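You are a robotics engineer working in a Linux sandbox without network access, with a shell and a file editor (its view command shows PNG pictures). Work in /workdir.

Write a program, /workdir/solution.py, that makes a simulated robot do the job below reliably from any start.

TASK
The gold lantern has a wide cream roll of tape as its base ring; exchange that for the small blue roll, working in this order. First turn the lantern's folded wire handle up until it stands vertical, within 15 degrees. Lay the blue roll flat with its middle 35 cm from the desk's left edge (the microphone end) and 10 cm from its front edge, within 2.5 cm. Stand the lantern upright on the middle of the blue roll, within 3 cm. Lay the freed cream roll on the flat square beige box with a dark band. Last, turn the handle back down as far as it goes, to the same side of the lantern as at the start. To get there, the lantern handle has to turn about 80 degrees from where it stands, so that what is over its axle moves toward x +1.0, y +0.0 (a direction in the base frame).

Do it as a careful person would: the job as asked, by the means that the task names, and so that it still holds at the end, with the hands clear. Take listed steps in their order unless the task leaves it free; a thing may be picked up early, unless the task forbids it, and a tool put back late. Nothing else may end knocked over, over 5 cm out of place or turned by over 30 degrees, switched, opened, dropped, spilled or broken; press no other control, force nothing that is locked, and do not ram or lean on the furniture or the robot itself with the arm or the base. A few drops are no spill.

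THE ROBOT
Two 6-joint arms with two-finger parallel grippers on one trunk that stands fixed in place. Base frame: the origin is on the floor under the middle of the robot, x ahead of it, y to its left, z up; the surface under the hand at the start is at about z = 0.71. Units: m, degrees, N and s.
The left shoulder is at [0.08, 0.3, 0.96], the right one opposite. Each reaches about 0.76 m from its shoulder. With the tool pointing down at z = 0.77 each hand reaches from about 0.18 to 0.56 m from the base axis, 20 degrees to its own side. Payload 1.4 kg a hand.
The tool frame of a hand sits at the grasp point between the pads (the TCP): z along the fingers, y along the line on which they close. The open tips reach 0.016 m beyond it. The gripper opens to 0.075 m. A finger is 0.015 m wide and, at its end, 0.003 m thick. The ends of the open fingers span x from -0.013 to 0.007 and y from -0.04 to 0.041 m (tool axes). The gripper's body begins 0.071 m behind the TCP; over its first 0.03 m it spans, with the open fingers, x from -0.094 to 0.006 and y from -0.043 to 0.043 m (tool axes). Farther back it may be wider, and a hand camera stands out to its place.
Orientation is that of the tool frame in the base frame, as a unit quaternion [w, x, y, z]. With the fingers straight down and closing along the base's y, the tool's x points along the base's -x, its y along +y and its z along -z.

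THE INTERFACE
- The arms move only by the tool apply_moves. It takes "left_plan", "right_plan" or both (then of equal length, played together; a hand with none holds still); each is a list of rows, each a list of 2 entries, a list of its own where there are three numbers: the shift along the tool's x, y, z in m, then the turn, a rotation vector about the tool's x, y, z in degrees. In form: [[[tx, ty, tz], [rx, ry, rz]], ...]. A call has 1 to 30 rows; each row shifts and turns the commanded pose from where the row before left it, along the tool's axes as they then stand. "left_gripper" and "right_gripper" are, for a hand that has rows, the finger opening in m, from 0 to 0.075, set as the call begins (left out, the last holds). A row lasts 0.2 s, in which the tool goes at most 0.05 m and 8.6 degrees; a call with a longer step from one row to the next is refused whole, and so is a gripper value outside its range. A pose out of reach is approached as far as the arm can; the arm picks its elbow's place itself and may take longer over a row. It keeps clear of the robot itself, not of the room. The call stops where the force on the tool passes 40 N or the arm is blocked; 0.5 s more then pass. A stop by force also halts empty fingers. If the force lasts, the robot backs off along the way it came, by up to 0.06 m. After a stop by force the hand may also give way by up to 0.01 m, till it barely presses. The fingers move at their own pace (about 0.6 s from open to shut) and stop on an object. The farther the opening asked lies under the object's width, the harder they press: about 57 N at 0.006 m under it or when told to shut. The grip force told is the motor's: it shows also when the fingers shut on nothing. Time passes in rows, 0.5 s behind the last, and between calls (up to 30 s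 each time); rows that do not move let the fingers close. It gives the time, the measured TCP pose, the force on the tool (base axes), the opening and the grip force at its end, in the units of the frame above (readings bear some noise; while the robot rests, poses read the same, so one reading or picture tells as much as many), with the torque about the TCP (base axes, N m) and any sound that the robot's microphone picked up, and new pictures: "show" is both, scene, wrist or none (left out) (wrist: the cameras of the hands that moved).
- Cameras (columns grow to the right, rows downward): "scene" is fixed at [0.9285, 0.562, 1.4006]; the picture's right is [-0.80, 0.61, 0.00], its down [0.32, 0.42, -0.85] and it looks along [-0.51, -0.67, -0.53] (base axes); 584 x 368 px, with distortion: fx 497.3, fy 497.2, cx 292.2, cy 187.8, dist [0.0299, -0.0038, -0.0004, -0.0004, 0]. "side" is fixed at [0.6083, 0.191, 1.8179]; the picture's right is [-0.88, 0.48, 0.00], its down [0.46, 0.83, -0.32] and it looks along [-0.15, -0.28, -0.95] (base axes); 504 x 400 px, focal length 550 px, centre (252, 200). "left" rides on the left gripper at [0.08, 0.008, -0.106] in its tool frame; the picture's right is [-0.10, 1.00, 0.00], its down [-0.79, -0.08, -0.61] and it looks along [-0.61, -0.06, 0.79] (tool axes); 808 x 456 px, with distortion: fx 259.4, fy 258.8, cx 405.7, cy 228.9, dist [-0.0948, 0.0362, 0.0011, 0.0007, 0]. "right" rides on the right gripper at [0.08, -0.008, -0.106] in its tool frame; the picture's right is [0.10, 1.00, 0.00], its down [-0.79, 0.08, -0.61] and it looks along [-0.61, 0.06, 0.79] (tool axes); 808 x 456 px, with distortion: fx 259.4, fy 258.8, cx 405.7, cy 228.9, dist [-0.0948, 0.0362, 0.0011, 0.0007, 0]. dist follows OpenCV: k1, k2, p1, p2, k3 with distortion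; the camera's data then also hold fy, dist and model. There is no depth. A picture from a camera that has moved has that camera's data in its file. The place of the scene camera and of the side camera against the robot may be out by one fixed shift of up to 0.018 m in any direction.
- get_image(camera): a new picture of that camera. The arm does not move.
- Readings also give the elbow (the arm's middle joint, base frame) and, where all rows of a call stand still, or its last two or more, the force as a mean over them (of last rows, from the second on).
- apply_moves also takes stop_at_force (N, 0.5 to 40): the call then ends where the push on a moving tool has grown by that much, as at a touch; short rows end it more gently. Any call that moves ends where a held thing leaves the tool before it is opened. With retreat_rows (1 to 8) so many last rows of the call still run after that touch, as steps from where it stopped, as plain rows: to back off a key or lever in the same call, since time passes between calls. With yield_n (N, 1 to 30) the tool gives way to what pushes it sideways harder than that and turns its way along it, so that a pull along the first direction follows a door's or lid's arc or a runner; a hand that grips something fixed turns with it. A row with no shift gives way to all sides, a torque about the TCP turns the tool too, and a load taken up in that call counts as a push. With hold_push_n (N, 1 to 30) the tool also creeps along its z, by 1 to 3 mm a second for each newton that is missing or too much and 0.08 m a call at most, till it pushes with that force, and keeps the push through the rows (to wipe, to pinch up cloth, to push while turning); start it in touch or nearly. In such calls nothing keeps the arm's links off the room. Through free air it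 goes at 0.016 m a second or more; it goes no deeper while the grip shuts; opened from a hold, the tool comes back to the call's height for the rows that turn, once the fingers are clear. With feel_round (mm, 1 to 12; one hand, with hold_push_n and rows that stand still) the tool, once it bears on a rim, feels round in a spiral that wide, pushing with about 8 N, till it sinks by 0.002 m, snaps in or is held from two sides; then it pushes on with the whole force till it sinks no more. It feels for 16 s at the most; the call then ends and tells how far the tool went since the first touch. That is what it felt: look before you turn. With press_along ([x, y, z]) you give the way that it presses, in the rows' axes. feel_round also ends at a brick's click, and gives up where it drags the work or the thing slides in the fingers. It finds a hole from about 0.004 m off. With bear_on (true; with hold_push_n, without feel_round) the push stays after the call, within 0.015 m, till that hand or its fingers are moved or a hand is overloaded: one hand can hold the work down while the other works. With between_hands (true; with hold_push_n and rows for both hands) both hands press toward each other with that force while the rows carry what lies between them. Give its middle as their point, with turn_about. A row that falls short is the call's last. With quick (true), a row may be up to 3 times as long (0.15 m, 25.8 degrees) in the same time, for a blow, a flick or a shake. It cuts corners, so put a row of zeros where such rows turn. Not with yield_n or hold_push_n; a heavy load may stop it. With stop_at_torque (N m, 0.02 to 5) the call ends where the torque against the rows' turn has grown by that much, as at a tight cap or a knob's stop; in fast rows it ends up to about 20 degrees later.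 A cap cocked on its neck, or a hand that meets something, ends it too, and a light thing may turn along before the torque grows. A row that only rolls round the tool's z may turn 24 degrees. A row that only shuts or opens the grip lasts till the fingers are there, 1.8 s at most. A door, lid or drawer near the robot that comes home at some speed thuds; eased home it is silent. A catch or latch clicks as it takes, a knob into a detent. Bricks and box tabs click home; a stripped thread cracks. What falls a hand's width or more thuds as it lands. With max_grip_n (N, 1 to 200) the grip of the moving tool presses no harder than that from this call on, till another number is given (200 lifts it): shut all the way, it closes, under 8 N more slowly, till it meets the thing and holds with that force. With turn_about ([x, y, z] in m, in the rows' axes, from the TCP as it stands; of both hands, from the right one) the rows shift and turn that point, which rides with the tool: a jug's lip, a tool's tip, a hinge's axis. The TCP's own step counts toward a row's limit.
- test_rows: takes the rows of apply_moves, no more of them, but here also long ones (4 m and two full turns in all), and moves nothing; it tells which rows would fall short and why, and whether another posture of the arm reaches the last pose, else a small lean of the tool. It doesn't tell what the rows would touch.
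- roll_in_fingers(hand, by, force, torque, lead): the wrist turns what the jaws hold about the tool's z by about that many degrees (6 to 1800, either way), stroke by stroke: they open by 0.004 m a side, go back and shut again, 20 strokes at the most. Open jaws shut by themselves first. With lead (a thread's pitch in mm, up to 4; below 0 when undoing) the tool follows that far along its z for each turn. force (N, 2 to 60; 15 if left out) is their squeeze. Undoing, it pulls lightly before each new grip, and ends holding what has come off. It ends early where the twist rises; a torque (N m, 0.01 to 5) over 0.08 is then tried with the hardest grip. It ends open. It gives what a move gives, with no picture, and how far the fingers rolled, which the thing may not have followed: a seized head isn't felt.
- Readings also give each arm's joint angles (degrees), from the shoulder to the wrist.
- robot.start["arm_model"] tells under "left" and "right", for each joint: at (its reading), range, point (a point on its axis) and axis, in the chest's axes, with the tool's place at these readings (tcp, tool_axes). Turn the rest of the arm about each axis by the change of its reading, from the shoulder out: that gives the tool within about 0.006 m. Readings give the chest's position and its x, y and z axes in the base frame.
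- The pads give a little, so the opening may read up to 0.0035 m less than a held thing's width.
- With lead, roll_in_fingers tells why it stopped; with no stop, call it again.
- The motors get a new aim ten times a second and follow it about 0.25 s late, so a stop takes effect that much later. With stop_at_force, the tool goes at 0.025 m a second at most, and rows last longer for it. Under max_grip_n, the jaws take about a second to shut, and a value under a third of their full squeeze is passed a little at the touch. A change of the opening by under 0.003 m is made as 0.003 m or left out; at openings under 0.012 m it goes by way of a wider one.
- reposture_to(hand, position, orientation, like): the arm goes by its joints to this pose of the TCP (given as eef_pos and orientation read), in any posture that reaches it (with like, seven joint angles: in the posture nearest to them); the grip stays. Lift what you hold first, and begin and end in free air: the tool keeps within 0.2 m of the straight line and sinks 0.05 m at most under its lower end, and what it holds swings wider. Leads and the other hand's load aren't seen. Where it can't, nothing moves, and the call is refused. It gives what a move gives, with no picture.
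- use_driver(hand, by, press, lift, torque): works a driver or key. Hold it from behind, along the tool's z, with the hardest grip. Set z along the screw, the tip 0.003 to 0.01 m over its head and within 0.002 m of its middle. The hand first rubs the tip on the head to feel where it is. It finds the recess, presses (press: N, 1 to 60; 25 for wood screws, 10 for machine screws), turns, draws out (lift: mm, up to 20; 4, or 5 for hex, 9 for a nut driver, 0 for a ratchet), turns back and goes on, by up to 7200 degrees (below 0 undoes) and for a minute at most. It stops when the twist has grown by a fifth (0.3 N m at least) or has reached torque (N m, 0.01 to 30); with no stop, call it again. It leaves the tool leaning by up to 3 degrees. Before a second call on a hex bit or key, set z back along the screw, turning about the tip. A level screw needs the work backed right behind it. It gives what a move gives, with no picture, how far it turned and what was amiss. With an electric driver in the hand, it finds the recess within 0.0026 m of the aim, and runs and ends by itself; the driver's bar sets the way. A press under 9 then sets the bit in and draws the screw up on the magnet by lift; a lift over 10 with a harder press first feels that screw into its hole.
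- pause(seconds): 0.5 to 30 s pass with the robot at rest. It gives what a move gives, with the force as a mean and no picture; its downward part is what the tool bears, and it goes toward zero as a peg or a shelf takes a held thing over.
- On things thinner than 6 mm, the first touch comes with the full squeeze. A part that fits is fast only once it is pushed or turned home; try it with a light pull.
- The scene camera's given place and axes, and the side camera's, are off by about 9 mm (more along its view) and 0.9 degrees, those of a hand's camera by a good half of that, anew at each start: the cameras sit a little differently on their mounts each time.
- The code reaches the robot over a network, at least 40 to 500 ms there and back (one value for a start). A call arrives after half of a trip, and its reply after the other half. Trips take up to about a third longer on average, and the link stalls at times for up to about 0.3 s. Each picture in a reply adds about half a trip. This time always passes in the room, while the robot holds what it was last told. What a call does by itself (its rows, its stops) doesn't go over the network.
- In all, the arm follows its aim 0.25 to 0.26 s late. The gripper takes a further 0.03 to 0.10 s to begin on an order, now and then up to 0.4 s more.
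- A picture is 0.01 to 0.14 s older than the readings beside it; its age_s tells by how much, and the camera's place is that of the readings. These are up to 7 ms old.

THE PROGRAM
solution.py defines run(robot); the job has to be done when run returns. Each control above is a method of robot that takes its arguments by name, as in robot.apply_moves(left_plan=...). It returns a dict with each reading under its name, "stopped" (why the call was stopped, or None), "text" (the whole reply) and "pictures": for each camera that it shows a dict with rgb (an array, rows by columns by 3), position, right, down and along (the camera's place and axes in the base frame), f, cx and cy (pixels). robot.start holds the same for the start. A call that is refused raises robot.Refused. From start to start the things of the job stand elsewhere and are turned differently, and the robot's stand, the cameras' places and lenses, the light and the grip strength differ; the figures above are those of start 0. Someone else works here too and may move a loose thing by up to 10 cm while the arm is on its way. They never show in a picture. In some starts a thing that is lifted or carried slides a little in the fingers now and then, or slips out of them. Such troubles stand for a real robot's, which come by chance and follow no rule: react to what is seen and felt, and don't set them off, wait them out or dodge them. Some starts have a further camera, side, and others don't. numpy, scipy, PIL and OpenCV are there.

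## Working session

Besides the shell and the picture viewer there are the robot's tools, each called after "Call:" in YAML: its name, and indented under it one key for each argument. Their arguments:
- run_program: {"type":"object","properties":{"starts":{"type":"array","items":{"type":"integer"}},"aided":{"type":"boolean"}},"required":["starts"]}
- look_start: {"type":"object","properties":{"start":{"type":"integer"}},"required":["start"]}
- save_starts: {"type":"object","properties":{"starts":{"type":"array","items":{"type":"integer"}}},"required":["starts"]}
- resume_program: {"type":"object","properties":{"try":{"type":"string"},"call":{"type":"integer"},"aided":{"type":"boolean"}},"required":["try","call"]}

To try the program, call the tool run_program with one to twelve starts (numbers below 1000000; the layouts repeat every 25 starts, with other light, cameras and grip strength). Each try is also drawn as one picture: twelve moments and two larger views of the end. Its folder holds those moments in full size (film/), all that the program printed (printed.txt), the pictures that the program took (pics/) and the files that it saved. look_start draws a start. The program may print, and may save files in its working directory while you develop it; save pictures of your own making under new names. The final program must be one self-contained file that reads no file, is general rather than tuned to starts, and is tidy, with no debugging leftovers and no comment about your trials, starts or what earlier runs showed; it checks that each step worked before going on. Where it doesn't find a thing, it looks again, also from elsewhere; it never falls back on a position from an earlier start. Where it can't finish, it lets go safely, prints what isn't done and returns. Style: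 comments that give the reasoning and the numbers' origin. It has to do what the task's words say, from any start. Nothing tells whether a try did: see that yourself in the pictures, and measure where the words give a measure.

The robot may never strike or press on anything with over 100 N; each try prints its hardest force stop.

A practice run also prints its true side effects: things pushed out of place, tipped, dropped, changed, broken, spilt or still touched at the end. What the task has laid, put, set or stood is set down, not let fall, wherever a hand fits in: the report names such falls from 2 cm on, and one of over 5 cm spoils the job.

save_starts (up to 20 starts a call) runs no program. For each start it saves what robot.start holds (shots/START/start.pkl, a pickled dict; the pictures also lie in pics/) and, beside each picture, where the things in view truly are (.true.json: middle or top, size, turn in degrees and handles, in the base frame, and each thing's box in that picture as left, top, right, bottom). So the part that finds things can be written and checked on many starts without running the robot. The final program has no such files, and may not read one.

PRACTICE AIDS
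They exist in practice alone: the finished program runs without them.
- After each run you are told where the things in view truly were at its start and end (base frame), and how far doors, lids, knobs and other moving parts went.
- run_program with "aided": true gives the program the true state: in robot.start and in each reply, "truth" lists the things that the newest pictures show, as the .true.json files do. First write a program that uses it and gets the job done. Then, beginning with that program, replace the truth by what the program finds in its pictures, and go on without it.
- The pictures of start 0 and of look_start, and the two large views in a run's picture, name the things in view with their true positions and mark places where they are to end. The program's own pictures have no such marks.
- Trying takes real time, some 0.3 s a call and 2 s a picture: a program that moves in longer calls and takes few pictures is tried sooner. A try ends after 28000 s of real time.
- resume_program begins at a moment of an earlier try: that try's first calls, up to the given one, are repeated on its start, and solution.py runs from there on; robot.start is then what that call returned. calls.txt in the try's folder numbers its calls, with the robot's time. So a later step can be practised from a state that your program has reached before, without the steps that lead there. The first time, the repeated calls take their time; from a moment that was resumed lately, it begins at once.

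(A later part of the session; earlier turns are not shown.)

```bash
cd /workdir; cat src/p3.py
```

```text
# ---------------------------------------------------------------- keeping clear
# Obstacles are cylinders, rows of (middle, axis, half length, radius).  The arm is a set
# of balls, rows of (middle, radius).

def rod(start, end, radius):
    start, span = np.array(start), np.subtract(end, start)
    length = np.linalg.norm(span)
    return np.r_[start + span / 2, span / length, length / 2, radius]


def post(foot, height, radius):
    return rod(foot, np.add(foot, height * UP), radius)


def clearances(balls, obstacles):
    """Each ball's distance from the nearest obstacle."""
    balls, obstacles = balls.astype(np.float32), np.array(obstacles, np.float32)
    points, middles, axes = balls[..., :3], obstacles[:, :3], obstacles[:, 3:6]
    along = points @ axes.T - (middles * axes).sum(1)
    square = (points**2).sum(-1)[..., None] - 2 * points @ middles.T + (middles**2).sum(1)
    across = np.sqrt(np.maximum(square - along**2, 0)) - obstacles[:, 7]
    along = abs(along) - obstacles[:, 6]
    outside = np.hypot(np.maximum(along, 0), np.maximum(across, 0))
    return (outside + np.minimum(np.maximum(along, across), 0)).min(-1) - balls[..., 3]


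def bulk(tools, links, gap, cargo=()):
    """Balls that fill the arm: cargo, fingers from their tips back, the gripper's body, its
    motor and camera (in tool axes, after the task's figures), then forearm and wrist."""
    finger = np.array([[-.001, .002, .009, .008], [-.006, .004, -.007, .012],
                       [-.008, .006, -.026, .015], [-.008, .009, -.052, .017],
                       [-.036, .004, -.048, .014]]) + [0, gap / 2, 0, 0]
    hand = np.vstack([*cargo, np.stack([finger, finger * [1, -1, 1, 1]], 1).reshape(-1, 4),
                      [[x, y, -.086, .024] for x in (-.012, -.044, -.076) for y in (-.03, .03)],
                      [[-.044, 0, -.125, .034], [-.044, 0, -.165, .034]],
                      [[.03, 0, -.115, .014], [.085, 0, -.11, .02]]])
    shares = [[.75, .25, 0, 0], [.5, .5, 0, 0], [.25, .75, 0, 0], *np.eye(4)[1:]]
    middles = np.concatenate([place(tools, hand[:, :3]), shares @ links], -2)
    return vector(*np.moveaxis(middles, -1, 0), np.r_[hand[:, 3], [0.036] * 3, [0.042] * 3])


def glide(start, end, count):
    """Poses along the straight line from start to end, turning evenly."""
    return start @ twist(np.linspace(0, 1, count)[:, None] * between(start, end))


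# The beam under the shoulders, in the base frame, as test_rows keeps the hands off it.
TRUNK = [post([0.165 - 3, 0, 0.79], 0.087, 3)]

COMFORT = 0.03      # more room than this is no better
TIGHT = 0.002       # with less room than this a move is not made


# ---------------------------------------------------------------- the arm

class Arm:
    """One arm, moved by where its fingers truly are in the mat's frame.

    What is wrong with the readings is kept in a Kalman filter of 16 numbers: the mat's x, y,
    z and yaw in the base frame, an offset for each joint, and a shift and turn of the hand.
    """

    def __init__(self, robot, name):
        self.robot, self.name, self.side = robot, name, 1 if name == "left" else -1
        self.errors, self.doubt = np.zeros(16), np.zeros((16, 16))
        self.fingers = np.eye(4)    # the true tool, from where the camera's mount would have it
        self.backdrops = []         # pictures of the open fingers, to find that out
        self.picture = None         # the newest
        self.grip, self.weight = OPEN, 0.0
        self.read(robot.start)
        self.home = self.joints     # where it waits while the other arm works
        self.aim = self.joints - self.sag(self.joints, self.weight)
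        self.drag = np.zeros(6)     # from -1 to 1, the way each joint last moved
        self.mount = (np.linalg.inv(forward(self.joints, self.side)[0])
                      @ given_pose(robot.start["pictures"][name]))

    def assume_mat(self, corner):
        """Start the filter.  The spreads are those of a rough find and of the task's text."""
        self.errors = np.r_[corner[:2], 0, corner[2], np.zeros(12)]
        self.doubt = np.diag([0.03, 0.03, 0.003, 3, 1, 1, 1, 2.5, 2, 2,
                              0.005, 0.004, 0.008, 0.5, 0.5, 0.5])**2

    def read(self, reply):
        w, x, y, z = reply[f"{self.name}_orientation"]
        tool = pose(reply[f"{self.name}_eef_pos"], Rotation.from_quat([x, y, z, w]).as_matrix())
        self.joints, self.gap = inverse(tool, self.side), reply[f"{self.name}_finger_gap"]

    def base(self, errors):
        return np.linalg.inv(pose(errors[:3] + DESK_HEIGHT * UP, turn("Z", errors[3])))

    def hand(self, errors):
        return (self.base(errors) @ forward(self.joints + errors[4:10], self.side)[0]
                @ twist(errors[10:]))

    @property
    def tool(self):
        return self.hand(self.errors) @ self.fingers

    def joints_for(self, tools):
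        """What the joints read when the fingers are truly at these poses."""
        flange = np.linalg.inv(twist(self.errors[10:]) @ self.fingers)
        in_base = np.linalg.inv(self.base(self.errors)) @ tools @ flange
        return inverse(in_base, self.side) - self.errors[4:10]

    def sag(self, joints, weight):
        """How far the joints hang from their aim, with this weight in the hand."""
        if not weight:
            return SAG
        nudged = joints[..., None, :] + np.vstack([np.zeros(6), np.eye(6)])
        heights = forward(nudged, self.side)[0][..., 2, 3]
        levers = (heights[..., :1] - heights[..., 1:]) / np.radians(1)
        return SAG + weight * levers * GIVE

    # Seeing.

    def look(self):
        """Take a picture and tell from the mat in it where the camera is."""
        picture = self.photograph()
        picture.mat_seen = self.fit_mat(picture)
        return picture

    def find_mat(self):
        """Seek the mat anywhere ahead, for several guesses of the camera's error, and fit the
        likeliest places.  Starts the filter from the best, and tells whether it is the mat:
        that bears out about 100 pieces of the outline or more, and other things under 60."""
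        self.assume_mat(np.zeros(3))
        picture, outline = self.photograph(), mat_outline()
        told, middle = picture.camera, np.array([MAT_DEPTH / 2, -MAT_WIDTH / 2, 0])
        scores = -1
        for tip in vector(*grid((-4, 0, 4), (-4, 0, 4), 0)):
            picture.camera = pose(told[:3, 3], spin(tip) @ told[:3, :3])
            tipped, places = picture.search(picture.light, outline - middle, (0.25, 1.0, -0.7, 0.5),
                                            np.arange(-75, 76, 3), 0.01)
            scores = np.maximum(scores, tipped)
        peaks = scores == maximum_filter(scores, 7)
        fits = []
        for x, y, yaw in places[peaks][np.argsort(-scores[peaks])[:8]]:
            self.assume_mat(np.r_[([x, y, 0] - turn("Z", yaw) @ middle)[:2], yaw])
            fits.append((self.fit_mat(picture), self.errors, self.doubt))
        seen, self.errors, self.doubt = max(fits, key=lambda fit: fit[0])
        picture.camera = self.hand(self.errors) @ self.mount
        self.fits=fits;self.top=np.sort(scores[peaks])[::-1][:8]
        return seen > 80

    def fit_mat(self, picture):
        outline = mat_outline()
        return self.measure(picture, picture.light, lambda _: outline)[1].sum()

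    def photograph(self):
        data = self.robot.get_image(camera=self.name)["pictures"][self.name]
        picture = self.picture = Picture(data, self.hand(self.errors) @ self.mount)
        if self.gap > OPEN - 0.002:
            self.backdrops.append(picture.light.copy())
        inside = self.gap / 2 - 0.002
        finger = np.array([[.009, inside, .02], [.009, inside + .008, .02], [-.002, inside, .02],
                           [.011, inside + .028, -.055], [-.085, inside, -.068],
                           [.011, inside, -.075]])
        body = np.array([[x, y, z] for x in (.012, -.09) for y in (-.06, .06)
                         for z in (-.066, -.12)])
        for part in (finger, finger * [1, -1, 1], body):
            picture.hide(place(self.tool, part))
        return picture

    def measure(self, picture, channel, outline, spread=(), reach=40, least=0.0):
        """Fit outline(unknowns) and the camera's pose to the newest picture.  The unknowns are
        expected at 0 +- spread.  Gives them and the support of the pieces in view; the filter
        learns from the fit if the mean support is at least `least`."""
        hand = self.hand(self.errors)
        slopes = np.transpose([between(hand, self.hand(self.errors + 1e-3 * unit)) / 1e-3
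                               for unit in np.eye(16)])
        root = np.linalg.cholesky(slopes @ self.doubt @ slopes.T)
        modes = self.doubt @ np.linalg.solve(root, slopes).T    # the six that move the camera

        def pixels(x):
            camera = self.hand(self.errors + modes @ x[:6]) @ self.mount
            return picture.pixels(outline(x[6:] * spread), camera)

        x, doubt, support = fit_edges(channel, pixels, np.zeros(6 + len(spread)), reach)
        support = np.r_[support, np.zeros(5)]   # so that a few pieces in view prove nothing
        if support.mean() >= least:
            self.errors = self.errors + modes @ x[:6]
            self.doubt = self.doubt - modes @ (np.eye(6) - doubt[:6, :6]) @ modes.T
            picture.camera = self.hand(self.errors) @ self.mount
        return x[6:] * spread, support

    def find_fingers(self):
        """The camera sits up to 17 mm off its told place on the gripper.  The mean of several
        pictures blurs all but the fingers, whose outline then gives the true place."""
        image, outline = np.mean(self.backdrops, 0), finger_outline()
        spread = np.array([0.004, 0.004, 0.008, 0.4, 0.4, 0.4])     # most along its view

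        def pixels(x):
            return self.picture.pixels(outline, self.mount @ twist(x * spread))

        fits = [fit_edges(image, pixels, fit_edges(image, pixels, first, 45)[0], 20)
                for first in np.random.default_rng(0).normal(size=(6, 6))]
        x, _, support = max(fits, key=lambda fit: fit[2].sum())
        self.fingers = self.mount @ np.linalg.inv(self.mount @ twist(x * spread))
        return support.mean()

    # Planning.

    def room(self, tools, obstacles, gap, cargo=(), weight=0.0):
        """The least clearance at each pose.  A degree from a joint's end counts as 3 mm."""
        joints = self.joints_for(tools)
        aims = joints - self.sag(joints, weight)
        slack = 0.003 * np.minimum(aims - JOINT_LOW, JOINT_HIGH - aims).min(-1)
        # Near full stretch, a few millimetres use up many degrees of the elbow.
        bend = np.radians(np.maximum(aims[..., 2] - ELBOW_BEND, 0))
        slack = np.minimum(slack, (UPPER_ARM + FOREARM) * (1 - np.cos(bend / 2)))
        # The robot guards its trunk by the aims, wherever the arm truly is.
        trunk = clearances(bulk(*forward(aims, self.side), gap), TRUNK).min(-1)
        links = place(self.base(self.errors), forward(joints + self.errors[4:10], self.side)[1])
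        balls = bulk(tools, links, gap, cargo)
        before, over = DESK_FRONT - 0.003 - balls[..., 0], balls[..., 2] - MAT_TOP
        over_desk = np.where((before > 0) & (over > 0), np.hypot(before, over),
                             np.maximum(before, over)) - balls[..., 3]
        over_desk[..., :len(cargo) + 6] += COMFORT    # fingers and cargo have their work there
        things = np.minimum(over_desk, clearances(balls, obstacles)).min(-1)
        return np.minimum.reduce([slack, trunk, things])

    def at_home(self):
        """The tool's pose there, and the arm as obstacles."""
        flange, links = forward(self.home + self.errors[4:10], self.side)
        base = self.base(self.errors)
        tool, links = base @ flange @ twist(self.errors[10:]) @ self.fingers, place(base, links)
        hand = place(tool, np.array([[-.02, 0, .02], [-.04, 0, -.17], [.1, 0, -.11]]))
        return tool, [rod(links[0], links[1], 0.045), rod(links[1], links[3], 0.06),
                      rod(hand[0], hand[1], 0.07), rod(hand[1], hand[2], 0.03)]

    def route(self, goal, obstacles, gap, cargo=()):
        """A clear way to the goal, and its least room: the straight line, bent by three sine
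        waves that a cross-entropy search picks.  Cargo stays level, low and over the desk,
        so that it comes to no harm if it slips."""
        straight = glide(self.tool, goal, 32)
        waves = np.sin(np.pi * np.linspace(0, 1, 32)[:, None] * [1, 2, 3])
        freedom = [.06, .06, .004, 0, 0, 25] if len(cargo) else [.06, .06, .08, 15, 15, 20]
        spread, centre = np.outer([1, 0.5, 0.3], freedom), np.zeros((3, 6))
        random, bends = np.random.default_rng(0), np.zeros((1, 3, 6))
        for round_ in range(14):
            offsets = waves @ bends
            offsets[..., 2] = np.maximum(offsets[..., 2], 0)
            ways = pose(straight[:, :3, 3] + offsets[..., :3],
                        spin(offsets[..., 3:]) @ straight[:, :3, :3])
            room = self.room(ways, obstacles, gap, cargo, self.weight)
            if len(cargo):
                depth = place(ways, np.mean(cargo, 0)[None, :3])[..., 0, 0]
                room = np.minimum(room, depth)
            lack = np.maximum(COMFORT - room, 0) / COMFORT
            jumps = abs(np.diff(self.joints_for(ways), axis=1)).max((1, 2))
            cost = ((lack**3).mean(1) + (lack**3).max(1) + np.maximum(jumps - 12, 0)
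                    + 0.004 * ((bends / np.maximum(freedom, 0.001))**2).sum((1, 2)))
            order = np.argsort(cost)
            way, least = ways[order[0]], room[order[0]]
            if round_ == 0 and least.min() >= min(least[0], least[-1], COMFORT) - 0.002 > TIGHT:
                break
            if round_:
                centre = bends[order[:12]].mean(0)
                spread = 0.6 * bends[order[:12]].std(0) + 0.4 * spread
            bends = np.vstack([bends[order[:1]], centre + spread * random.normal(size=(100, 3, 6))])
        return way, least

    # Moving.

    def send(self, rows, **options):
        reply = self.robot.apply_moves(**{f"{self.name}_plan": rows,
                                          f"{self.name}_gripper": self.grip}, **options)
        before = self.joints
        self.read(reply)
        # Play and flex make the hand's error drift as the joints move.
        drift = min(abs(self.joints - before).max() / 20, 1) + 0.02
        self.doubt[10:, 10:] += drift * np.diag([0.0015] * 3 + [0.3] * 3)**2
        return reply

    def follow(self, tools, step=0.03, weight=None):
        """Move through these poses, at most `step` a row.  With a weight given, the aim takes
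        it up on the way.  Tells whether the call ran to its end."""
        joints = np.vstack([self.joints, self.joints_for(np.array(tools))])
        changes, drags = np.diff(joints, axis=0), [self.drag]
        for change in changes:
            drags.append(np.clip(drags[-1] + change / 0.7, -1, 1))
        # What sag and friction do not explain lasts over a short move, and fades in a long one.
        rest = self.joints - self.aim - self.sag(self.joints, self.weight) + FRICTION * self.drag
        kept = np.interp(np.r_[0, np.cumsum(abs(changes).max(1))], [0, 10], [1, 0.3])
        self.weight, self.drag = self.weight if weight is None else weight, drags[-1]
        aims = joints - self.sag(joints, self.weight) + FRICTION * drags - np.outer(kept, rest)
        return self.steer(aims[1:], step)

    def steer(self, aims, step):
        """Lead the joints' aim through these angles.  Rows shift the aim, not the tool."""
        aims = np.vstack([self.aim, np.clip(aims, JOINT_LOW - [0, 0, 4, 0, 0, 0], JOINT_HIGH - 0.5)])
        poses = forward(aims, self.side)[0]
        moves = np.array([between(*pair) for pair in zip(poses, poses[1:])])
        lengths = np.maximum(np.linalg.norm(moves[:, :3], axis=1) / step,
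                             np.linalg.norm(moves[:, 3:], axis=1) / (200 * step))
        marks = np.r_[0, np.cumsum(lengths + 1e-6)]
        even = np.linspace(0, marks[-1], int(marks[-1] * 1.1) + 2)
        aims = vector(*(np.interp(even, marks, column) for column in aims.T))
        poses = forward(aims, self.side)[0]
        rows = [between(*pair).reshape(2, 3).tolist() for pair in zip(poses, poses[1:])]
        for first in range(0, len(rows), 30):
            reply = self.send(rows[first:first + 30])
            self.aim = aims[min(first + 30, len(rows))]
            if reply["stopped"] or "out of reach" in reply["text"]:
                self.aim = self.joints - self.sag(self.joints, self.weight)
                return False
        return True

    def move(self, goal, step=0.012, within=0.002, weight=None):
        """Go straight to a pose, then take out what the joints' friction has left."""
        for _ in range(3):
            if not self.follow(glide(self.tool, goal, 6)[1:], step, weight):
                return False
            if np.linalg.norm(between(self.tool, goal)[:3]) < within:
                break
        return True

    def set_down(self, goal):
        """Lower a load that should touch at this pose, in steps of 4 mm until the hand stays
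        behind.  The arm is so soft that each such step presses with about a newton."""
        heights = [np.inf, np.inf, np.inf, self.tool[2, 3] - goal[2, 3]]
        while len(heights) < 20 and self.follow([raised(goal, heights[-1] - 0.004)], 0.004):
            heights.append(self.tool[2, 3] - goal[2, 3])
            steps = 2 if heights[-1] < 0.006 else 3     # early on, it may just be friction
            if heights[-1 - steps] - heights[-1] < 0.003:
                break

    def set_grip(self, opening):
        if self.weight:     # first stop pulling, or the hand would jump as it lets go
            self.weight, self.drag = 0.0, np.zeros(6)
            self.steer([self.joints - SAG], 0.004)
        self.grip = opening
        self.send([[[0, 0, 0], [0, 0, 0]]] * 4)
```

```bash
cd /workdir; sed -n 1,290p src/p4.py
```

```text
# ---------------------------------------------------------------- the job

# What is to be kept clear of on this desk, from its front left corner.
FIXTURES = np.array([
    rod([.085, -.277, .128], [.185, -.095, .183], .033),    # microphone
    post([.035, -.098, 0], .115, .035),                     # its clamp
    rod([.035, -.098, .09], [.27, -.068, .118], .022),      # its arm
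    rod([.26, -.068, .14], [.175, -.113, .19], .035),       # its forearm
    post([.21, .055, 0], .19, .09),                         # headset
    post([.321, -.324, 0], .172, .042),                     # tumbler
    rod([.372, -.57, .115], [.372, -.41, .115], .042),      # phone
    rod([.40, -.90, .11], [.40, -.59, .11], .075),          # small screen
    rod([.44, -.60, 0], [1.0, -.60, 0], 2),                 # large screen and all behind it
    post([.207, -1.0, 0], .048, .06),                       # trackball
    post([.089, -1.02, 0], .025, .055)])                    # palm pad

WORK_AREA = np.array([-0.01, 0.34, -0.62, 0.30])
SIZES = {"blue": (BLUE_HEIGHT, BLUE_RADIUS), "cream": (CREAM_HEIGHT, CREAM_RADIUS),
         "box": (BOX_HEIGHT, 1.2 * BOX_HALF), "lantern": (DISH_HEIGHT, DISH_RADIUS)}
LANTERN_WEIGHT = 4.5        # N, as the arm's sag tells it
WIRE_GAP, CAGE_GAP = 0.045, 0.014
WIRE_SEAT = np.array([-0.004, 0, -0.005])   # the wire's place between the fingers, tool axes
# A load's foot goes this high: the lantern clears the cream roll, a roll clears the box even
# if it has slid down to the fingertips, and nothing that slips out falls far.
CARRY_HEIGHT = 0.042
ATTEMPTS = 5


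def apart(one, other):
    return np.linalg.norm((one - other)[:2])


def around(point, reach):
    return np.repeat(point[:2], 2) + reach * np.array([-1, 1, -1, 1])


def yaw_of(frame):
    return np.degrees(np.arctan2(frame[1, 0], frame[0, 0]))


def astride(lantern, angle, spot, skew, tilt, heading):
    """The tool's pose with the wire between its fingers, `spot` degrees round the bend from
    its top, and with the pads turned by `skew` out of the loop's plane."""
    point = vector(0, -HANDLE_HALF * np.sin(np.radians(spot)),
                   HANDLE_LENGTH - HANDLE_BEND * (1 - np.cos(np.radians(spot))))
    rotation = turn("X", spot) @ facing(heading, tilt, -np.sign(heading) * skew)
    handle = lantern @ pose(AXLE_HEIGHT * UP, turn("Y", -angle))
    return handle @ pose(point, rotation) @ pose(-WIRE_SEAT)


def backed(tool, distance=0.055):
    return tool @ pose(-distance * UP)


class Job:
    def __init__(self, robot):
        self.robot = robot
        self.right, self.left = Arm(robot, "right"), Arm(robot, "left")
        self.arm = self.right       # the one at work; the other waits at home
        self.left_edge = None
        self.places = {}            # the pose of the middle of each thing's foot
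        self.handle = None          # its angle, positive to the side where it lay at first

    def at(self, name):
        return self.places[name][:3, 3]

    def other(self, arm):
        return self.left if arm is self.right else self.right

    # Getting about.

    def obstacles(self, arm, without=()):
        found = [*(FIXTURES + np.eye(8)[1] * self.left_edge), *self.other(arm).at_home()[1]]
        found += [post(self.at(name), *SIZES[name]) for name in self.places if name not in without]
        if "lantern" in self.places and "lantern" not in without:
            foot = self.at("lantern")
            found += [post(foot * [1, 1, 0], foot[2] + DISH_HEIGHT + 0.003, CREAM_RADIUS),
                      post(foot, RING_HEIGHT + 0.008, RING_RADIUS + 0.002)]
            if "handle" not in without:
                wire = place(self.places["lantern"], handle_points(self.handle, 7))
                found += [rod(*ends, 0.006) for ends in pieces(wire[[0, *range(3, 10), -1]])]
        return found

    def travel(self, goal, without=(), cargo=(), step=0.03):
        arm = self.arm
        way, room = arm.route(goal, self.obstacles(arm, without), arm.grip, cargo)
        if room.min() < min(TIGHT, room[0] - TIGHT):
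            raise Trouble("no clear way for the hand")
        return arm.follow(way[1:], step)

    def go_home(self):
        self.travel(self.arm.at_home()[0])

    def best_arm(self, plan):
        """Stay with the arm at work, unless it is cramped and the other has more room.
        plan(arm) gives the room and the way to do a thing; this gives the way."""
        room, way = plan(self.arm)
        if room < 0.012 and plan(self.other(self.arm))[0] > max(room + 0.006, TIGHT):
            self.go_home()
            self.arm = self.other(self.arm)
            for heading in (-30, 0, 30):    # a few views set its model right
                self.look_at(self.at("lantern"), 0.36, heading, 15)
            room, way = plan(self.arm)
        if room < TIGHT:
            raise Trouble("neither hand has room for it")
        return way

    def look_at(self, target, distance, heading, tilt):
        """Look from as near to this direction as there is room for.  The target is put 17
        degrees over the picture's middle, clear of the fingers."""
        arm = self.arm
        headings, tilts, leans, distances = grid(np.arange(-120, 121, 15), (0, 15, 30, 45),
                                                 (-30, -15, 0, 15, 30), (1, 1.25, 1.5))
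        rotations = facing(headings, tilts, leans)
        sight = arm.mount[:3, :3] @ [0, -0.29, 0.96]
        aimed = arm.mount[:3, 3] + distance * distances[:, None] * sight
        tools = pose(target - (rotations @ aimed[..., None])[..., 0], rotations)
        turned = np.degrees(Rotation.from_matrix(rotations @ facing(heading, tilt).T).magnitude())
        scores = (np.minimum(arm.room(tools, self.obstacles(arm), OPEN), COMFORT)
                  - 0.0002 * turned - 0.015 * distances)
        arm.grip = OPEN
        self.travel(tools[scores.argmax()])
        return arm.look()

    # Finding things.

    def survey(self):
        """Raise both hands over everything, and get the bearings of the mat and the desk.
        Until the mat is found, places are in the base frame, with z from the desk top."""
        right, left = self.right, self.left
        for arm, over in ((left, [0.30, 0.42, 0.34]), (right, [0.34, -0.22, 0.32])):
            arm.follow([pose(arm.tool[:3, 3] + 0.14 * UP, facing(0, 15)), pose(over, facing(0, 20))])
            arm.home = arm.joints
        for y, heading in ((-0.10, 35), (-0.35, -25), (-0.22, 0), (None, None)):
            if right.find_mat():
                break
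            if y is None:
                raise Trouble("the desk mat is not to be seen")
            right.assume_mat(np.zeros(3))
            right.follow([pose([0.32, y, 0.34], facing(heading, 15))])
        for name in ("lantern", "blue", "box"):
            self.spot(name, right.picture)
        left.assume_mat(np.zeros(3))
        left.errors[:4], left.doubt[:4, :4] = right.errors[:4], right.doubt[:4, :4]
        self.find_left_edge()

    def find_left_edge(self):
        """Look down at the desk's front edge, from where both the mat and the corner show."""
        arm, outline, rows = self.left, corner_outline(), []
        for y in (0.25, 0.32, 0.20, 0.40):
            arm.follow(glide(arm.tool, pose([-0.03, y, 0.32], facing(0, 10)), 4)[1:])
            picture = arm.look()
            scores, places = picture.search(picture.light, outline, (-0.008, 0.008, 0.15, 0.9))
            rows.append(maximum_filter1d(scores[0].max(0), 3))
            # Other things pass for the corner in one view; they shift from view to view.
            mean = gaussian_filter1d(np.mean(np.sort(rows, 0)[-2:], 0), 1.5)
            if len(rows) > 1 and mean.max() > 0.75:
                break
        arm.follow(glide(arm.tool, arm.at_home()[0], 4)[1:])
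        if mean.max() < 0.5:
            raise Trouble("the desk's left edge is not to be seen")
        # Blur moves the edges of the bright desk into the dark, on the mat's side and this.
        self.left_edge = places[0, 0, mean.argmax(), 1] - 0.005
        self.found = self.left_edge, mean.max(), len(rows)

    def spot(self, name, picture):
        """Find a thing in the newest picture and note its place; tells whether it was there."""
        if name == "lantern":
            return self.spot_lantern(picture)
        return self.spot_box(picture) if name == "box" else self.spot_roll(name, picture)

    def spot_roll(self, name, picture, foot=None):
        """With a foot given, only near that place.  A roll scores over 0.5, other things
        under 0.35."""
        channel, outline = ((picture.blue, blue_outline()) if name == "blue"
                            else (picture.light, cream_outline()))
        area, z = (WORK_AREA, 0.008) if foot is None else (around(foot, 0.025), foot[2])
        (x, y, _), score = best_place(*picture.search(channel, outline + z * UP, area))
        if score < 0.42:
            return False
        if foot is None and name == "cream":
            # Its size in the picture tells whether it lies on the box; blur adds 4 mm.
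            change, _ = self.arm.measure(picture, channel, lambda c: outline + [x, y, z] + c,
                                         [0.01] * 3, 15, least=np.inf)
            z = MAT_TOP + BOX_HEIGHT * (z + change[2] - 0.004 > MAT_TOP + 0.6 * BOX_HEIGHT)
        elif foot is None:
            on_box = "box" in self.places and apart(self.at("box"), [x, y, 0]) < BOX_HALF
            z = MAT_TOP * (y < 0) + BOX_HEIGHT * on_box
        foot = np.array([x, y, z])
        if name == "blue":
            outline = blue_outline(picture.camera[:3, 3] - foot)
        change, _ = self.arm.measure(picture, channel, lambda c: outline + foot + [*c, 0],
                                     [0.01, 0.01], 15, least=0.2)
        self.places[name] = pose(foot + [*change, 0])
        return True

    def spot_box(self, picture, area=WORK_AREA, least=0.5):
        """The beige part of its lid is bright, and the band beside it is bluish.  It scores
        0.55 to 0.8, the trackball up to 0.44."""
        lift, band, yaws = MAT_TOP * UP, BOX_HALF - BOX_BAND, np.arange(0, 360, 6)
        lid = lid_outline(-BOX_HALF, band)
        scores, places = picture.search(picture.light, lid + lift, area, yaws, 0.003)
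        banded, _ = picture.search(picture.blue, lid_outline(band, BOX_HALF) + lift, area, yaws, 0.003)
        (x, y, yaw), score = best_place(0.6 * scores + 0.4 * banded, places)
        if score < least:
            return False

        def frame(change):
            return pose(lift + [x + change[0], y + change[1], 0], turn("Z", yaw + change[2]))

        change, _ = self.arm.measure(picture, picture.light, lambda c: place(frame(c), lid),
                                     [0.01, 0.01, 3], 15, least=0.2)
        self.places["box"] = frame(change)
        return True

    def spot_lantern(self, picture):
        """Its glow gives the place and the height it stands at; the wire gives the rest."""
        lift = 0.02 * UP
        scores, places = picture.search(picture.light, glow_outline() + lift, WORK_AREA)
        scores += picture.search(-picture.gold, glow_outline() + lift, WORK_AREA)[0]
        (x, y, _), score = best_place(scores / 2, places)
        if score < 0.48:
            return False
        foot = lift + [x, y, 0]
        outline = glow_outline(picture.camera[:3, 3] - foot)[:, ::-1] + foot
        foot = foot + self.arm.measure(picture, picture.gold, lambda shift: outline + shift,
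                                       [0.01, 0.01, 0.012], 15)[0]
        yaws, angles = np.arange(-90, 90, 3.0), np.arange(-86, 87, 2.0)
        known = "lantern" in self.places
        # Seen edge on, the loop fits nearly as well turned; lean toward the yaw it had.
        leaning = 0.002 * abs(yaws[:, None]) * known
        if known:
            yaws += yaw_of(self.places["lantern"])
        scores = search_handle(picture, foot, yaws, angles) - leaning
        if scores.max() < 0.27:
            return False
        yaw, angle = yaws[scores.argmax() // len(angles)], angles[scores.argmax() % len(angles)]
        if not known and angle < 0:
            yaw, angle = yaw + 180, -angle
        return self.track_lantern(picture, pose(foot, turn("Z", yaw)), angle,
                                  [0.004, 0.004, 0.003, 1, 1, 3, 4])

    def track_lantern(self, picture, lantern, angle, spread, pivot=0.0):
        """Fit glow and wire, with this much doubt in x, y, z, three turns and the angle.  The
        turns are about a point at the height `pivot`."""
        eye = (np.linalg.inv(lantern) @ picture.camera)[:3, 3]
        glow = glow_outline(eye)[:, ::-1]

        def frame(change):
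            return lantern @ pose(pivot * UP) @ twist(change[:6]) @ pose(-pivot * UP)

        def outline(change):
            return place(frame(change), np.vstack([glow, handle_outline(angle + change[6], eye)]))

        change, support = self.arm.measure(picture, picture.gold, outline, spread, 35, least=0.15)
        if support.mean() >= 0.15:
            self.places["lantern"], self.handle = frame(change), angle + change[6]
        return support.mean() >= 0.15

    def find(self, name):
        """Look where the thing was last seen, then from other sides, then over the whole desk."""
        views = []
        if name in self.places and name == "lantern":
            headings = (60, 30, 0) if self.handle > 40 else (30, 0, 60)
            views = [(self.at(name) + [-0.03, 0, 0.08], 0.30, heading, 20) for heading in headings]
        elif name in self.places:
            views = [(self.at(name), 0.30, heading, 15) for heading in (0, 50, -40)]
        views += [(np.array([0.12, y, 0]), 0.42, heading, 15)
                  for heading in (0, 50) for y in (-0.2, -0.4, 0.0)]
        for view in views:
            if self.spot(name, self.look_at(*view)):
                return
        raise Trouble(f"the {name} is not to be seen")

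    # The handle.

    def choose_wire_grip(self, lanterns, angles, spots, skews, weight=0.0):
        """The way to take the wire that leaves the most room all along.  The pads should face
        the way the wire goes; a folded handle can only be had from above, with them skewed."""
        spot, folded, upright, tilt, heading = grid(
            spots, (-55, -45, -35), skews, range(-30, 61, 15), (90, -90))

        def grips(lantern, angle, i=slice(None)):
            skew = upright[i] + (folded[i] - upright[i]) * angle / HANDLE_STOP
            return astride(lantern, angle, spot[i], skew, tilt[i], heading[i])

        def plan(arm):
            tools = [grips(*pair) for pair in zip(lanterns, angles)]
            tools += [backed(tools[0]), backed(tools[-1])]
            room = arm.room(np.array(tools), self.obstacles(arm, ("handle",)), WIRE_GAP,
```

```bash
cd /workdir; sed -n 290,530p src/p4.py; cat dev/hooks.py
```

```text
            room = arm.room(np.array(tools), self.obstacles(arm, ("handle",)), WIRE_GAP,
                            weight=weight).min(0)
            best = np.argmax(np.minimum(room, COMFORT) - 0.00015 * (
                abs(spot) + 1.5 * abs(tilt) + abs(folded + 35) + abs(upright - skews[0]) / 2))
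            self.choice = room[best], spot[best], folded[best], upright[best], tilt[best], heading[best]
            return room[best], lambda lantern, angle: grips(lantern, angle, best)

        return self.best_arm(plan)

    def reach_wire(self, grip):
        """Bring the fingers astride the wire, looking again on the way in."""
        arm = self.arm
        arm.find_fingers()
        arm.grip = WIRE_GAP
        self.travel(backed(grip(self.places["lantern"], self.handle)))
        for distance in (0.025, 0):
            if not (self.track_lantern(arm.look(), self.places["lantern"], self.handle,
                                       [0.002, 0.002, 0.001, 0.3, 0.3, 2, 2])
                    and arm.move(backed(grip(self.places["lantern"], self.handle), distance))):
                self.let_go_of_wire()
                return False
        return True

    def let_go_of_wire(self):
        self.arm.set_grip(WIRE_GAP)
        self.arm.follow([backed(self.arm.tool)], 0.012)

    def swing_handle(self, end):
        """Lead the wire along its arc between fingers that do not quite close on it, so that
        a millimetre's error does not drag the lantern."""
        grip = self.choose_wire_grip([self.places["lantern"]] * 5, np.linspace(self.handle, end, 5),
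                                     (0, 30, 60, -30, -60), (30, 0, 15, 45))
        if not self.reach_wire(grip):
            return
        arm = self.arm
        arm.set_grip(CAGE_GAP)
        lantern, start = self.places["lantern"], self.handle
        # The wire trails by half the play in the fingers, which is about 2 degrees.
        beyond = end + np.sign(end - start) * (1.7 if end else 0.0)
        for leg in pieces(np.linspace(start, beyond, int(abs(beyond - start) / 15) + 2)):
            arm.follow([grip(lantern, angle) for angle in np.linspace(*leg, 5)[1:]], 0.008)
        arm.follow([grip(lantern, beyond)], 0.004)
        arm.follow([grip(lantern, end)], 0.004)
        self.handle = end
        self.let_go_of_wire()

    def turn_handle(self, end, within):
        for _ in range(ATTEMPTS):
            self.find("lantern")
            if abs(self.handle - end) < within:
                return
            self.swing_handle(end)
        raise Trouble("the handle does not follow")

    # Carrying.

    def carry(self, name, put, target, weight=0.0):
        """Lift what the fingers hold to the carrying height, and take it to above the target,
        where the tool's pose is `put`.  Tells whether it is still held."""
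        arm, (height, radius) = self.arm, SIZES[name]
        angles = np.radians(np.arange(0, 360, 45))
        rim = vector(np.cos(angles), np.sin(angles), 0) * (radius - height / 2) + height / 2 * UP
        cargo = vector(*place(np.linalg.inv(arm.tool), self.at(name) + rim).T, height / 2)
        foot, held = np.linalg.inv(arm.tool) @ self.places[name], arm.gap
        low_things = [other for other in self.places if other == name or other != "lantern"]
        going = (arm.move(raised(arm.tool, CARRY_HEIGHT - self.at(name)[2]), 0.008, 0.004, weight)
                 and self.travel(raised(put, CARRY_HEIGHT - target[2]), low_things, cargo, 0.01))
        self.places[name] = arm.tool @ foot
        return going and arm.gap > held - 0.003

    def choose_roll_grip(self, name, target, width, opening, leeway):
        """The tool's pose for taking a roll, from its middle, and the pose for putting it down.
        Where the arm hardly reaches the target, the roll may stop short of it by `leeway`."""
        height, radius = SIZES[name]
        tilts, sides, headings = np.meshgrid(np.arange(15, 66, 5), [0] if name == "blue" else [-1, 1],
                                             np.arange(-120, 121, 10), indexing="ij")
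        rotations = facing(headings, tilts)
        seat = vector(0, sides * (radius - width / 2), 0.007)
        level = height * np.interp(tilts, [35, 55], [0.5, 0.8])    # a flat hand needs more room
        grips = pose(vector(0, 0, level) - (rotations @ seat[..., None])[..., 0], rotations)

        def plan(arm):
            """Tilt and side stay; the heading may change on the way, as the roll is round."""
            obstacles = self.obstacles(arm, (name,) if name == "blue" else (name, "box"))

            def room_at(foot):
                tools = np.array([pose(foot + lift * UP) @ grips for lift in (0, 0.06)])
                return np.minimum(arm.room(tools, obstacles, opening).min(0), COMFORT)

            nearer = (place(arm.base(arm.errors), SHOULDER[None] * [1, arm.side, 1])[0] - target)
            nearer *= np.array([1, 1, 0]) / np.hypot(*nearer[:2])
            here, before, after = room_at(self.at(name)), headings[..., None], headings[..., None, :]
            for short in np.unique(np.linspace(0, leeway, 3)):
                there = room_at(target + short * nearer)
                room = np.minimum(here[..., None], there[..., None, :])
                scores = (room + 0.2 * (here[..., None] + there[..., None, :])
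                          - 0.0002 * abs(tilts - 35)[..., None]
                          - 0.00004 * (abs(before - after) + abs(before) + abs(after)))
                scores[room < room.max() - 0.004] = -np.inf
                best = tilt, side, first, last = np.unravel_index(scores.argmax(), scores.shape)
                if room[best] > 0.01:
                    break
            self.choice = room[best], tilts[tilt, 0, 0], side, headings[0, 0, first], headings[0, 0, last], short
            return room[best], (grips[tilt, side, first],
                                pose(target + short * nearer) @ grips[tilt, side, last])

        return self.best_arm(plan)

    def move_roll(self, name, target, leeway=0.0):
        """One try at taking a roll to a place."""
        # The blue roll goes between the fingers whole; the cream one is taken by its wall.
        width = 2 * BLUE_RADIUS if name == "blue" else CREAM_RADIUS - CREAM_HOLE
        opening = min(width + 0.03, OPEN)
        take, put = self.choose_roll_grip(name, target, width, opening, leeway)
        arm = self.arm
        arm.find_fingers()
        arm.grip = opening
        self.travel(raised(pose(self.at(name)) @ take, 0.07))
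        for lift in (0.035, 0.012):     # look again on the way in, in case it has been moved
            if not self.spot_roll(name, arm.look(), self.at(name)):
                arm.follow([raised(arm.tool, 0.04)], 0.012)
                return
            arm.move(raised(pose(self.at(name)) @ take, lift))
        arm.move(pose(self.at(name)) @ take, 0.006, 0.003)
        arm.set_grip(0)
        if abs(arm.gap - width) < 0.006 and self.carry(name, put, target):
            arm.look()
            arm.move(raised(put, 0.024), within=0.003)
            arm.set_down(put)
            self.places[name] = pose(target)
        arm.set_grip(opening)
        arm.follow([raised(arm.tool, 0.06)], 0.012)

    def move_lantern(self):
        """One try at taking the lantern by its handle onto the blue roll."""
        # Square to the desk, the handle would pass the microphone's tip by 8 mm; turned by
        # 20 degrees and set 4 mm to the right, it has over 20.
        start, target = self.places["lantern"], self.at("blue") + [0, -0.004, BLUE_HEIGHT]
        end = pose(target, turn("Z", 20 + 180 * round((yaw_of(start) - 20) / 180)))
        # The fingers come nearly level, so that one passes under the wire and bears it.
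        grip = self.choose_wire_grip([start, raised(start, 0.02), raised(end, 0.03), end],
                                     [self.handle] * 4, (0,), (72, 60), LANTERN_WEIGHT)
        if not self.reach_wire(grip):
            return
        arm = self.arm
        arm.set_grip(0)
        if (abs(arm.gap - 2 * WIRE_RADIUS) < 0.003
                and self.carry("lantern", grip(end, self.handle), target, LANTERN_WEIGHT)):
            # The grip twists it a little and it may slide, so see how it hangs.
            for height in (0.016, 0.012):
                self.track_lantern(arm.look(), self.places["lantern"], self.handle,
                                   [0.003, 0.004, 0.003, 4, 4, 5, 2], AXLE_HEIGHT + HANDLE_LENGTH)
                hold = np.linalg.inv(self.places["lantern"]) @ arm.tool
                arm.move(raised(end @ hold, height), 0.004, 0.003)
                self.places["lantern"] = arm.tool @ np.linalg.inv(hold)
            arm.set_down(end @ hold)
            self.places["lantern"] = end
        self.let_go_of_wire()

    # The five steps.  Each looks first, and ends only when a look has shown it done.

    def raise_handle(self):
        self.turn_handle(0, 6)
        self.places["cream"] = pose(self.at("lantern") * [1, 1, 0] + MAT_TOP * UP)

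    def lay_blue(self):
        goal = np.array([DESK_FRONT + GOAL_FROM_FRONT, self.left_edge - GOAL_FROM_LEFT, 0])
        for _ in range(ATTEMPTS):
            self.find("blue")
            if apart(self.at("blue"), goal) < 0.013:
                return
            self.move_roll("blue", goal)
        raise Trouble("the blue roll does not get to its place")

    def stand_lantern(self):
        for _ in range(ATTEMPTS):
            self.turn_handle(0, 8)
            if apart(self.at("lantern"), self.at("blue")) < 0.016:
                return
            self.move_lantern()
        raise Trouble("the lantern does not get onto the blue roll")

    def lay_cream(self):
        for _ in range(ATTEMPTS):
            self.find("cream")
            foot, seen = self.at("cream"), False
            if "box" in self.places and apart(foot, self.at("box")) < 0.1:
                # Should the box have been moved, enough of it shows from under the roll.
                picture = self.arm.picture
                picture.hide(foot + np.vstack([circle(CREAM_RADIUS + 0.002, z)[:, 0]
                                               for z in (0, CREAM_HEIGHT)]))
                seen = self.spot_box(picture, around(foot, 0.11), 0.34)
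                if foot[2] > MAT_TOP and apart(foot, self.at("box")) < 0.027:
                    return
            if not seen and foot[2] == MAT_TOP:
                self.find("box")
            self.move_roll("cream", self.at("box") + BOX_HEIGHT * UP, 0.02)
        raise Trouble("the cream roll does not get onto the box")

    def fold_handle(self):
        self.turn_handle(HANDLE_STOP, 3.5)

    def get_clear(self):
        """Set down what is held, and take the hand out of the way as far as there is room."""
        arm = self.arm
        try:
            if arm.grip == 0:
                arm.set_down(raised(arm.tool, -0.008))
            if arm.grip < WIRE_GAP:
                arm.set_grip(min(arm.gap + 0.03, OPEN))
                arm.follow([backed(arm.tool)], 0.012)
            if self.left_edge is not None:
                self.go_home()
        except (Trouble, self.robot.Refused):
            pass


def run(robot):
    job = Job(robot)
    steps = [(job.survey, "find the desk's edges"),
             (job.raise_handle, "turn the handle up"),
             (job.lay_blue, "lay the blue roll in its place"),
             (job.stand_lantern, "stand the lantern on the blue roll"),
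             (job.lay_cream, "lay the cream roll on the box"),
             (job.fold_handle, "turn the handle back down")]
    # Each step begins with a look, so after a trouble it can be taken up again.
    troubles = 0
    while steps and troubles < 3:
        try:
            steps[0][0]()
            steps.pop(0)
        except (Trouble, robot.Refused) as trouble:
            print(f"Trouble: {trouble}.")
            troubles += 1
            job.get_clear()
    job.get_clear()
    if steps:
        print("Not done: " + "; ".join(words for _, words in steps) + ".")


# ======== dev hooks ========
import pickle,traceback,time,functools
np.set_printoptions(precision=3,suppress=True,linewidth=220)
class D: txt=[];pics=[];T={};M=None;moves=[];depth=0;calls=0;time=0;job=None
def say(*a): D.txt.append('  '*D.depth+' '.join(str(x) for x in a))
def tomat(p): return turn('Z',D.M[2]).T@(np.array(p,float)-[D.M[0],D.M[1],.71])
NAMES={'blue':'insulating tape','cream':'masking tape','box':'sealed box of bass strings','lantern':'table lantern'}
HALF={'blue':.0095,'cream':.0125,'box':.007,'lantern':.067}
def mm(v): return '['+' '.join(str(int(round(x*1e3))) for x in v)+']'
def state():
    if not D.T: return ''
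    return ' '.join(f"{k[:2]}{mm(tomat(D.T[n]['centre'])-[0,0,HALF[k]])}"+(f"t{D.T[n].get('tilt')}" if D.T[n].get('tilt') else '') for k,n in NAMES.items() if n in D.T)+f" yaw{D.T['table lantern']['yaw']+90-D.M[2]:.0f} h{D.T['lantern handle']['now']}"
def note(r):
    for t in r.get('truth') or []:
        o=D.T.get(t['name']);D.T[t['name']]=t
        if o and D.M is not None:
            if 'now' in t and t['name']!='lantern handle' and abs(o['now']-t['now'])>.15: say('!! turned',t['name'],o['now'],t['now'],'call',D.calls)
            if t['name'] not in('lantern dial','lantern handle') and 'centre' in t:
                d=np.subtract(t['centre'],o['centre'])
                if np.linalg.norm(d)>.004 and (D.job.arm.grip>0 or t['name'] not in NAMES.values() or 'box' in t['name']): say('!! moved',t['name'],mm(turn('Z',D.M[2]).T@d),'call',D.calls)
class Spy:
    def __init__(s,r):
        s.r=r;s.start=r.start;s.Refused=r.Refused;note(r.start)
        if D.T:
            L=D.T['table lantern'];yaw=L['yaw']+90
            D.M=np.r_[(np.r_[L['centre'][:2],0]-turn('Z',yaw)@[.108,-.128,0])[:2],yaw]
    def __getattr__(s,n):
        def f(**k):
            r=getattr(s.r,n)(**k);note(r);D.calls+=1;D.last=r;D.time=r.get('time_s',D.time)
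            if r.get('stopped') or 'short' in r['text']: say('!!',D.calls,r.get('stopped'),[l for l in r['text'].split('\n') if 'short' in l])
            for l in r['text'].split('\n'):
                if 'sound' in l or 'heard' in l: say('!!',l)
            return r
        return f
def wrap(cls,name,after=None,head=False):
    f=getattr(cls,name)
    @functools.wraps(f)
    def g(s,*a,**k):
        if head: say(f'>{name}',*[x for x in a if isinstance(x,(str,int,float))],f'#{D.calls} t{D.time}');D.depth+=1
        t=time.process_time()
        try: r=f(s,*a,**k)
        finally:
            if head: D.depth-=1
        D.cpu=time.process_time()-t
        if after: after(s,r,*a,**k)
        return r
    setattr(cls,name,g)
def a_photo(s,r):
    d=dict(D.last['pictures'][s.name]);j=D.job
    D.pics.append(dict(arm=s.name,data=d,joints=s.joints.copy(),gap=s.gap,errors=s.errors.copy(),doubt=s.doubt.copy(),fingers=s.fingers.copy(),mount=s.mount,T=dict(D.T),places=dict(j.places),handle=j.handle,call=D.calls,stack=[f.name for f in traceback.extract_stack() if f.name not in('g','a_photo','run','<module>')][-4:]));D.before=s.tool
def a_look(s,r):
    D.pics[-1]['camera']=r.camera;b=between(D.before,s.tool)
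    say(f'pic{len(D.pics)-1} {s.name[0]} mat {r.mat_seen:.0f} jump{mm(b[:3])}{b[3:].round(1)} tcp{mm(s.tool[:3,3])} q{s.joints.round()}')
def err(s,name):
    n=NAMES[name]
    if n not in D.T: return mm(s.at(name))
    c=place(s.places[name],np.array([[0,0,HALF[name]]]))[0]
    return mm(s.at(name))+' err'+mm(c-tomat(D.T[n]['centre']))
def a_spot(s,r,name,*a,**k):
    if name!='lantern' or not r: say('spot',name,bool(r),f'{D.score:.2f} sup {D.sup:.2f}'+(f' wire {D.hscore:.2f}' if name=='lantern' else ''),err(s,name) if r else '')
def a_track(s,r,*a):
    if not r: say('track FAIL',np.round(D.sups,2));return
    R=s.places['lantern'][:3,:3];T=D.T
    say('lantern',err(s,'lantern'),f'tilt {np.degrees(np.arccos(min(1,R[2,2]))):.1f} yaw {np.degrees(np.arctan2(R[1,0],R[0,0])):.1f} h {s.handle:.1f} sup',np.round(D.sups,2),f'{D.score:.2f}/{D.hscore:.2f}',f"true t{T['table lantern']['tilt']} y{T['table lantern']['yaw']+90-D.M[2]:.0f} h{T['lantern handle']['now']}" if T else '')
def a_meas(s,r,*a,**k): D.sup=r[1].mean();q=r[1];D.sups=(q[:30].mean(),q[30:60].mean(),q[60:].mean()) if len(q)>60 else 0
def a_send(s,r,*a,**k): pass
def a_follow(s,r,tools,*a,**k):
    D.moves.append((s.name,s.aim.copy(),s.joints.copy(),s.weight,bool(r),D.calls,s.grip,s.joints_for(np.array(tools))));D.z=getattr(D,'z',[])+[s.tool[2,3]];D.miss=getattr(D,'miss',[])+[np.linalg.norm(between(s.tool,tools[-1])[:3])]
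def a_move(s,r,goal,*a,**k): say('move',mm(goal[:3,3]),'miss',mm(D.miss[-5:]),'' if r else 'STOPPED');D.miss=[]
def a_route(s,r,goal,*a): say('route to',mm(goal[:3,3]),'room',mm(r[1][[0,r[1].argmin(),-1]]),'dev',mm([np.linalg.norm(r[0][:,:3,3]-np.linspace(r[0][0,:3,3],goal[:3,3],len(r[0])),axis=1).max()]),f'cpu {D.cpu:.1f}')
def a_fing(s,r): b=between(np.eye(4),s.fingers);say('fingers',len(s.backdrops),round(r,2),mm(b[:3]),b[3:].round(1))
def a_grip(s,r,o): say('grip',o,'gap',s.gap,state())
def a_down(s,r,*a): say('down',mm(D.z[-10:]),'goal',mm([a[0][2,3]]),state())
def a_end(s,r,*a,**k): say('=',getattr(s,'choice',None) and np.round(s.choice,3),state())
_bp=best_place;_sh=search_handle;D.score=D.hscore=D.sup=0
def best_place(*a): r=_bp(*a);D.score=r[1];return r
def search_handle(*a): r=_sh(*a);D.hscore=r.max();return r
for n,f in[('photograph',a_photo),('look',a_look),('measure',a_meas),('follow',a_follow),('move',a_move),('route',a_route),('find_fingers',a_fing),('set_grip',a_grip),('set_down',a_down)]: wrap(Arm,n,f)
wrap(Job,'spot_roll',a_spot);wrap(Job,'spot_box',lambda s,r,*a:a_spot(s,r,'box'));wrap(Job,'spot_lantern',lambda s,r,*a:a_spot(s,r,'lantern'));wrap(Job,'track_lantern',a_track)
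wrap(Job,'__init__',lambda s,r,robot:setattr(D,'job',s))
for n in('find',): wrap(Job,n,None,True)
for n in('survey','swing_handle','move_roll','move_lantern','go_home'):
    if hasattr(Job,n): wrap(Job,n,a_end,True)
wrap(Arm,'find_mat',lambda s,r:say('mat',r,[round(f[0]) for f in s.fits],s.top.round(2),s.errors[:4],D.M))
wrap(Job,'get_clear',a_end,True)
_run=run
_print=print
def print(*a): _print(*a);say('!!',*a)
def run(robot):
    try: _run(Spy(robot))
    except BaseException as e:
        say(traceback.format_exc());print('EXC',repr(e))
    finally:
        say('END',state(),'left_edge',np.round(getattr(D.job,'found',0),3),'calls',D.calls,'pics',len(D.pics),'cpu',round(time.process_time()))
        open('log.txt','w').write('\n'.join(D.txt)+'\n')
        for p in D.pics: p['data']['rgb']=cv2.imencode('.png',p['data']['rgb'])[1]
        pickle.dump(dict(pics=D.pics,moves=D.moves,M=D.M,start=robot.start),open('log.pkl','wb'))
```

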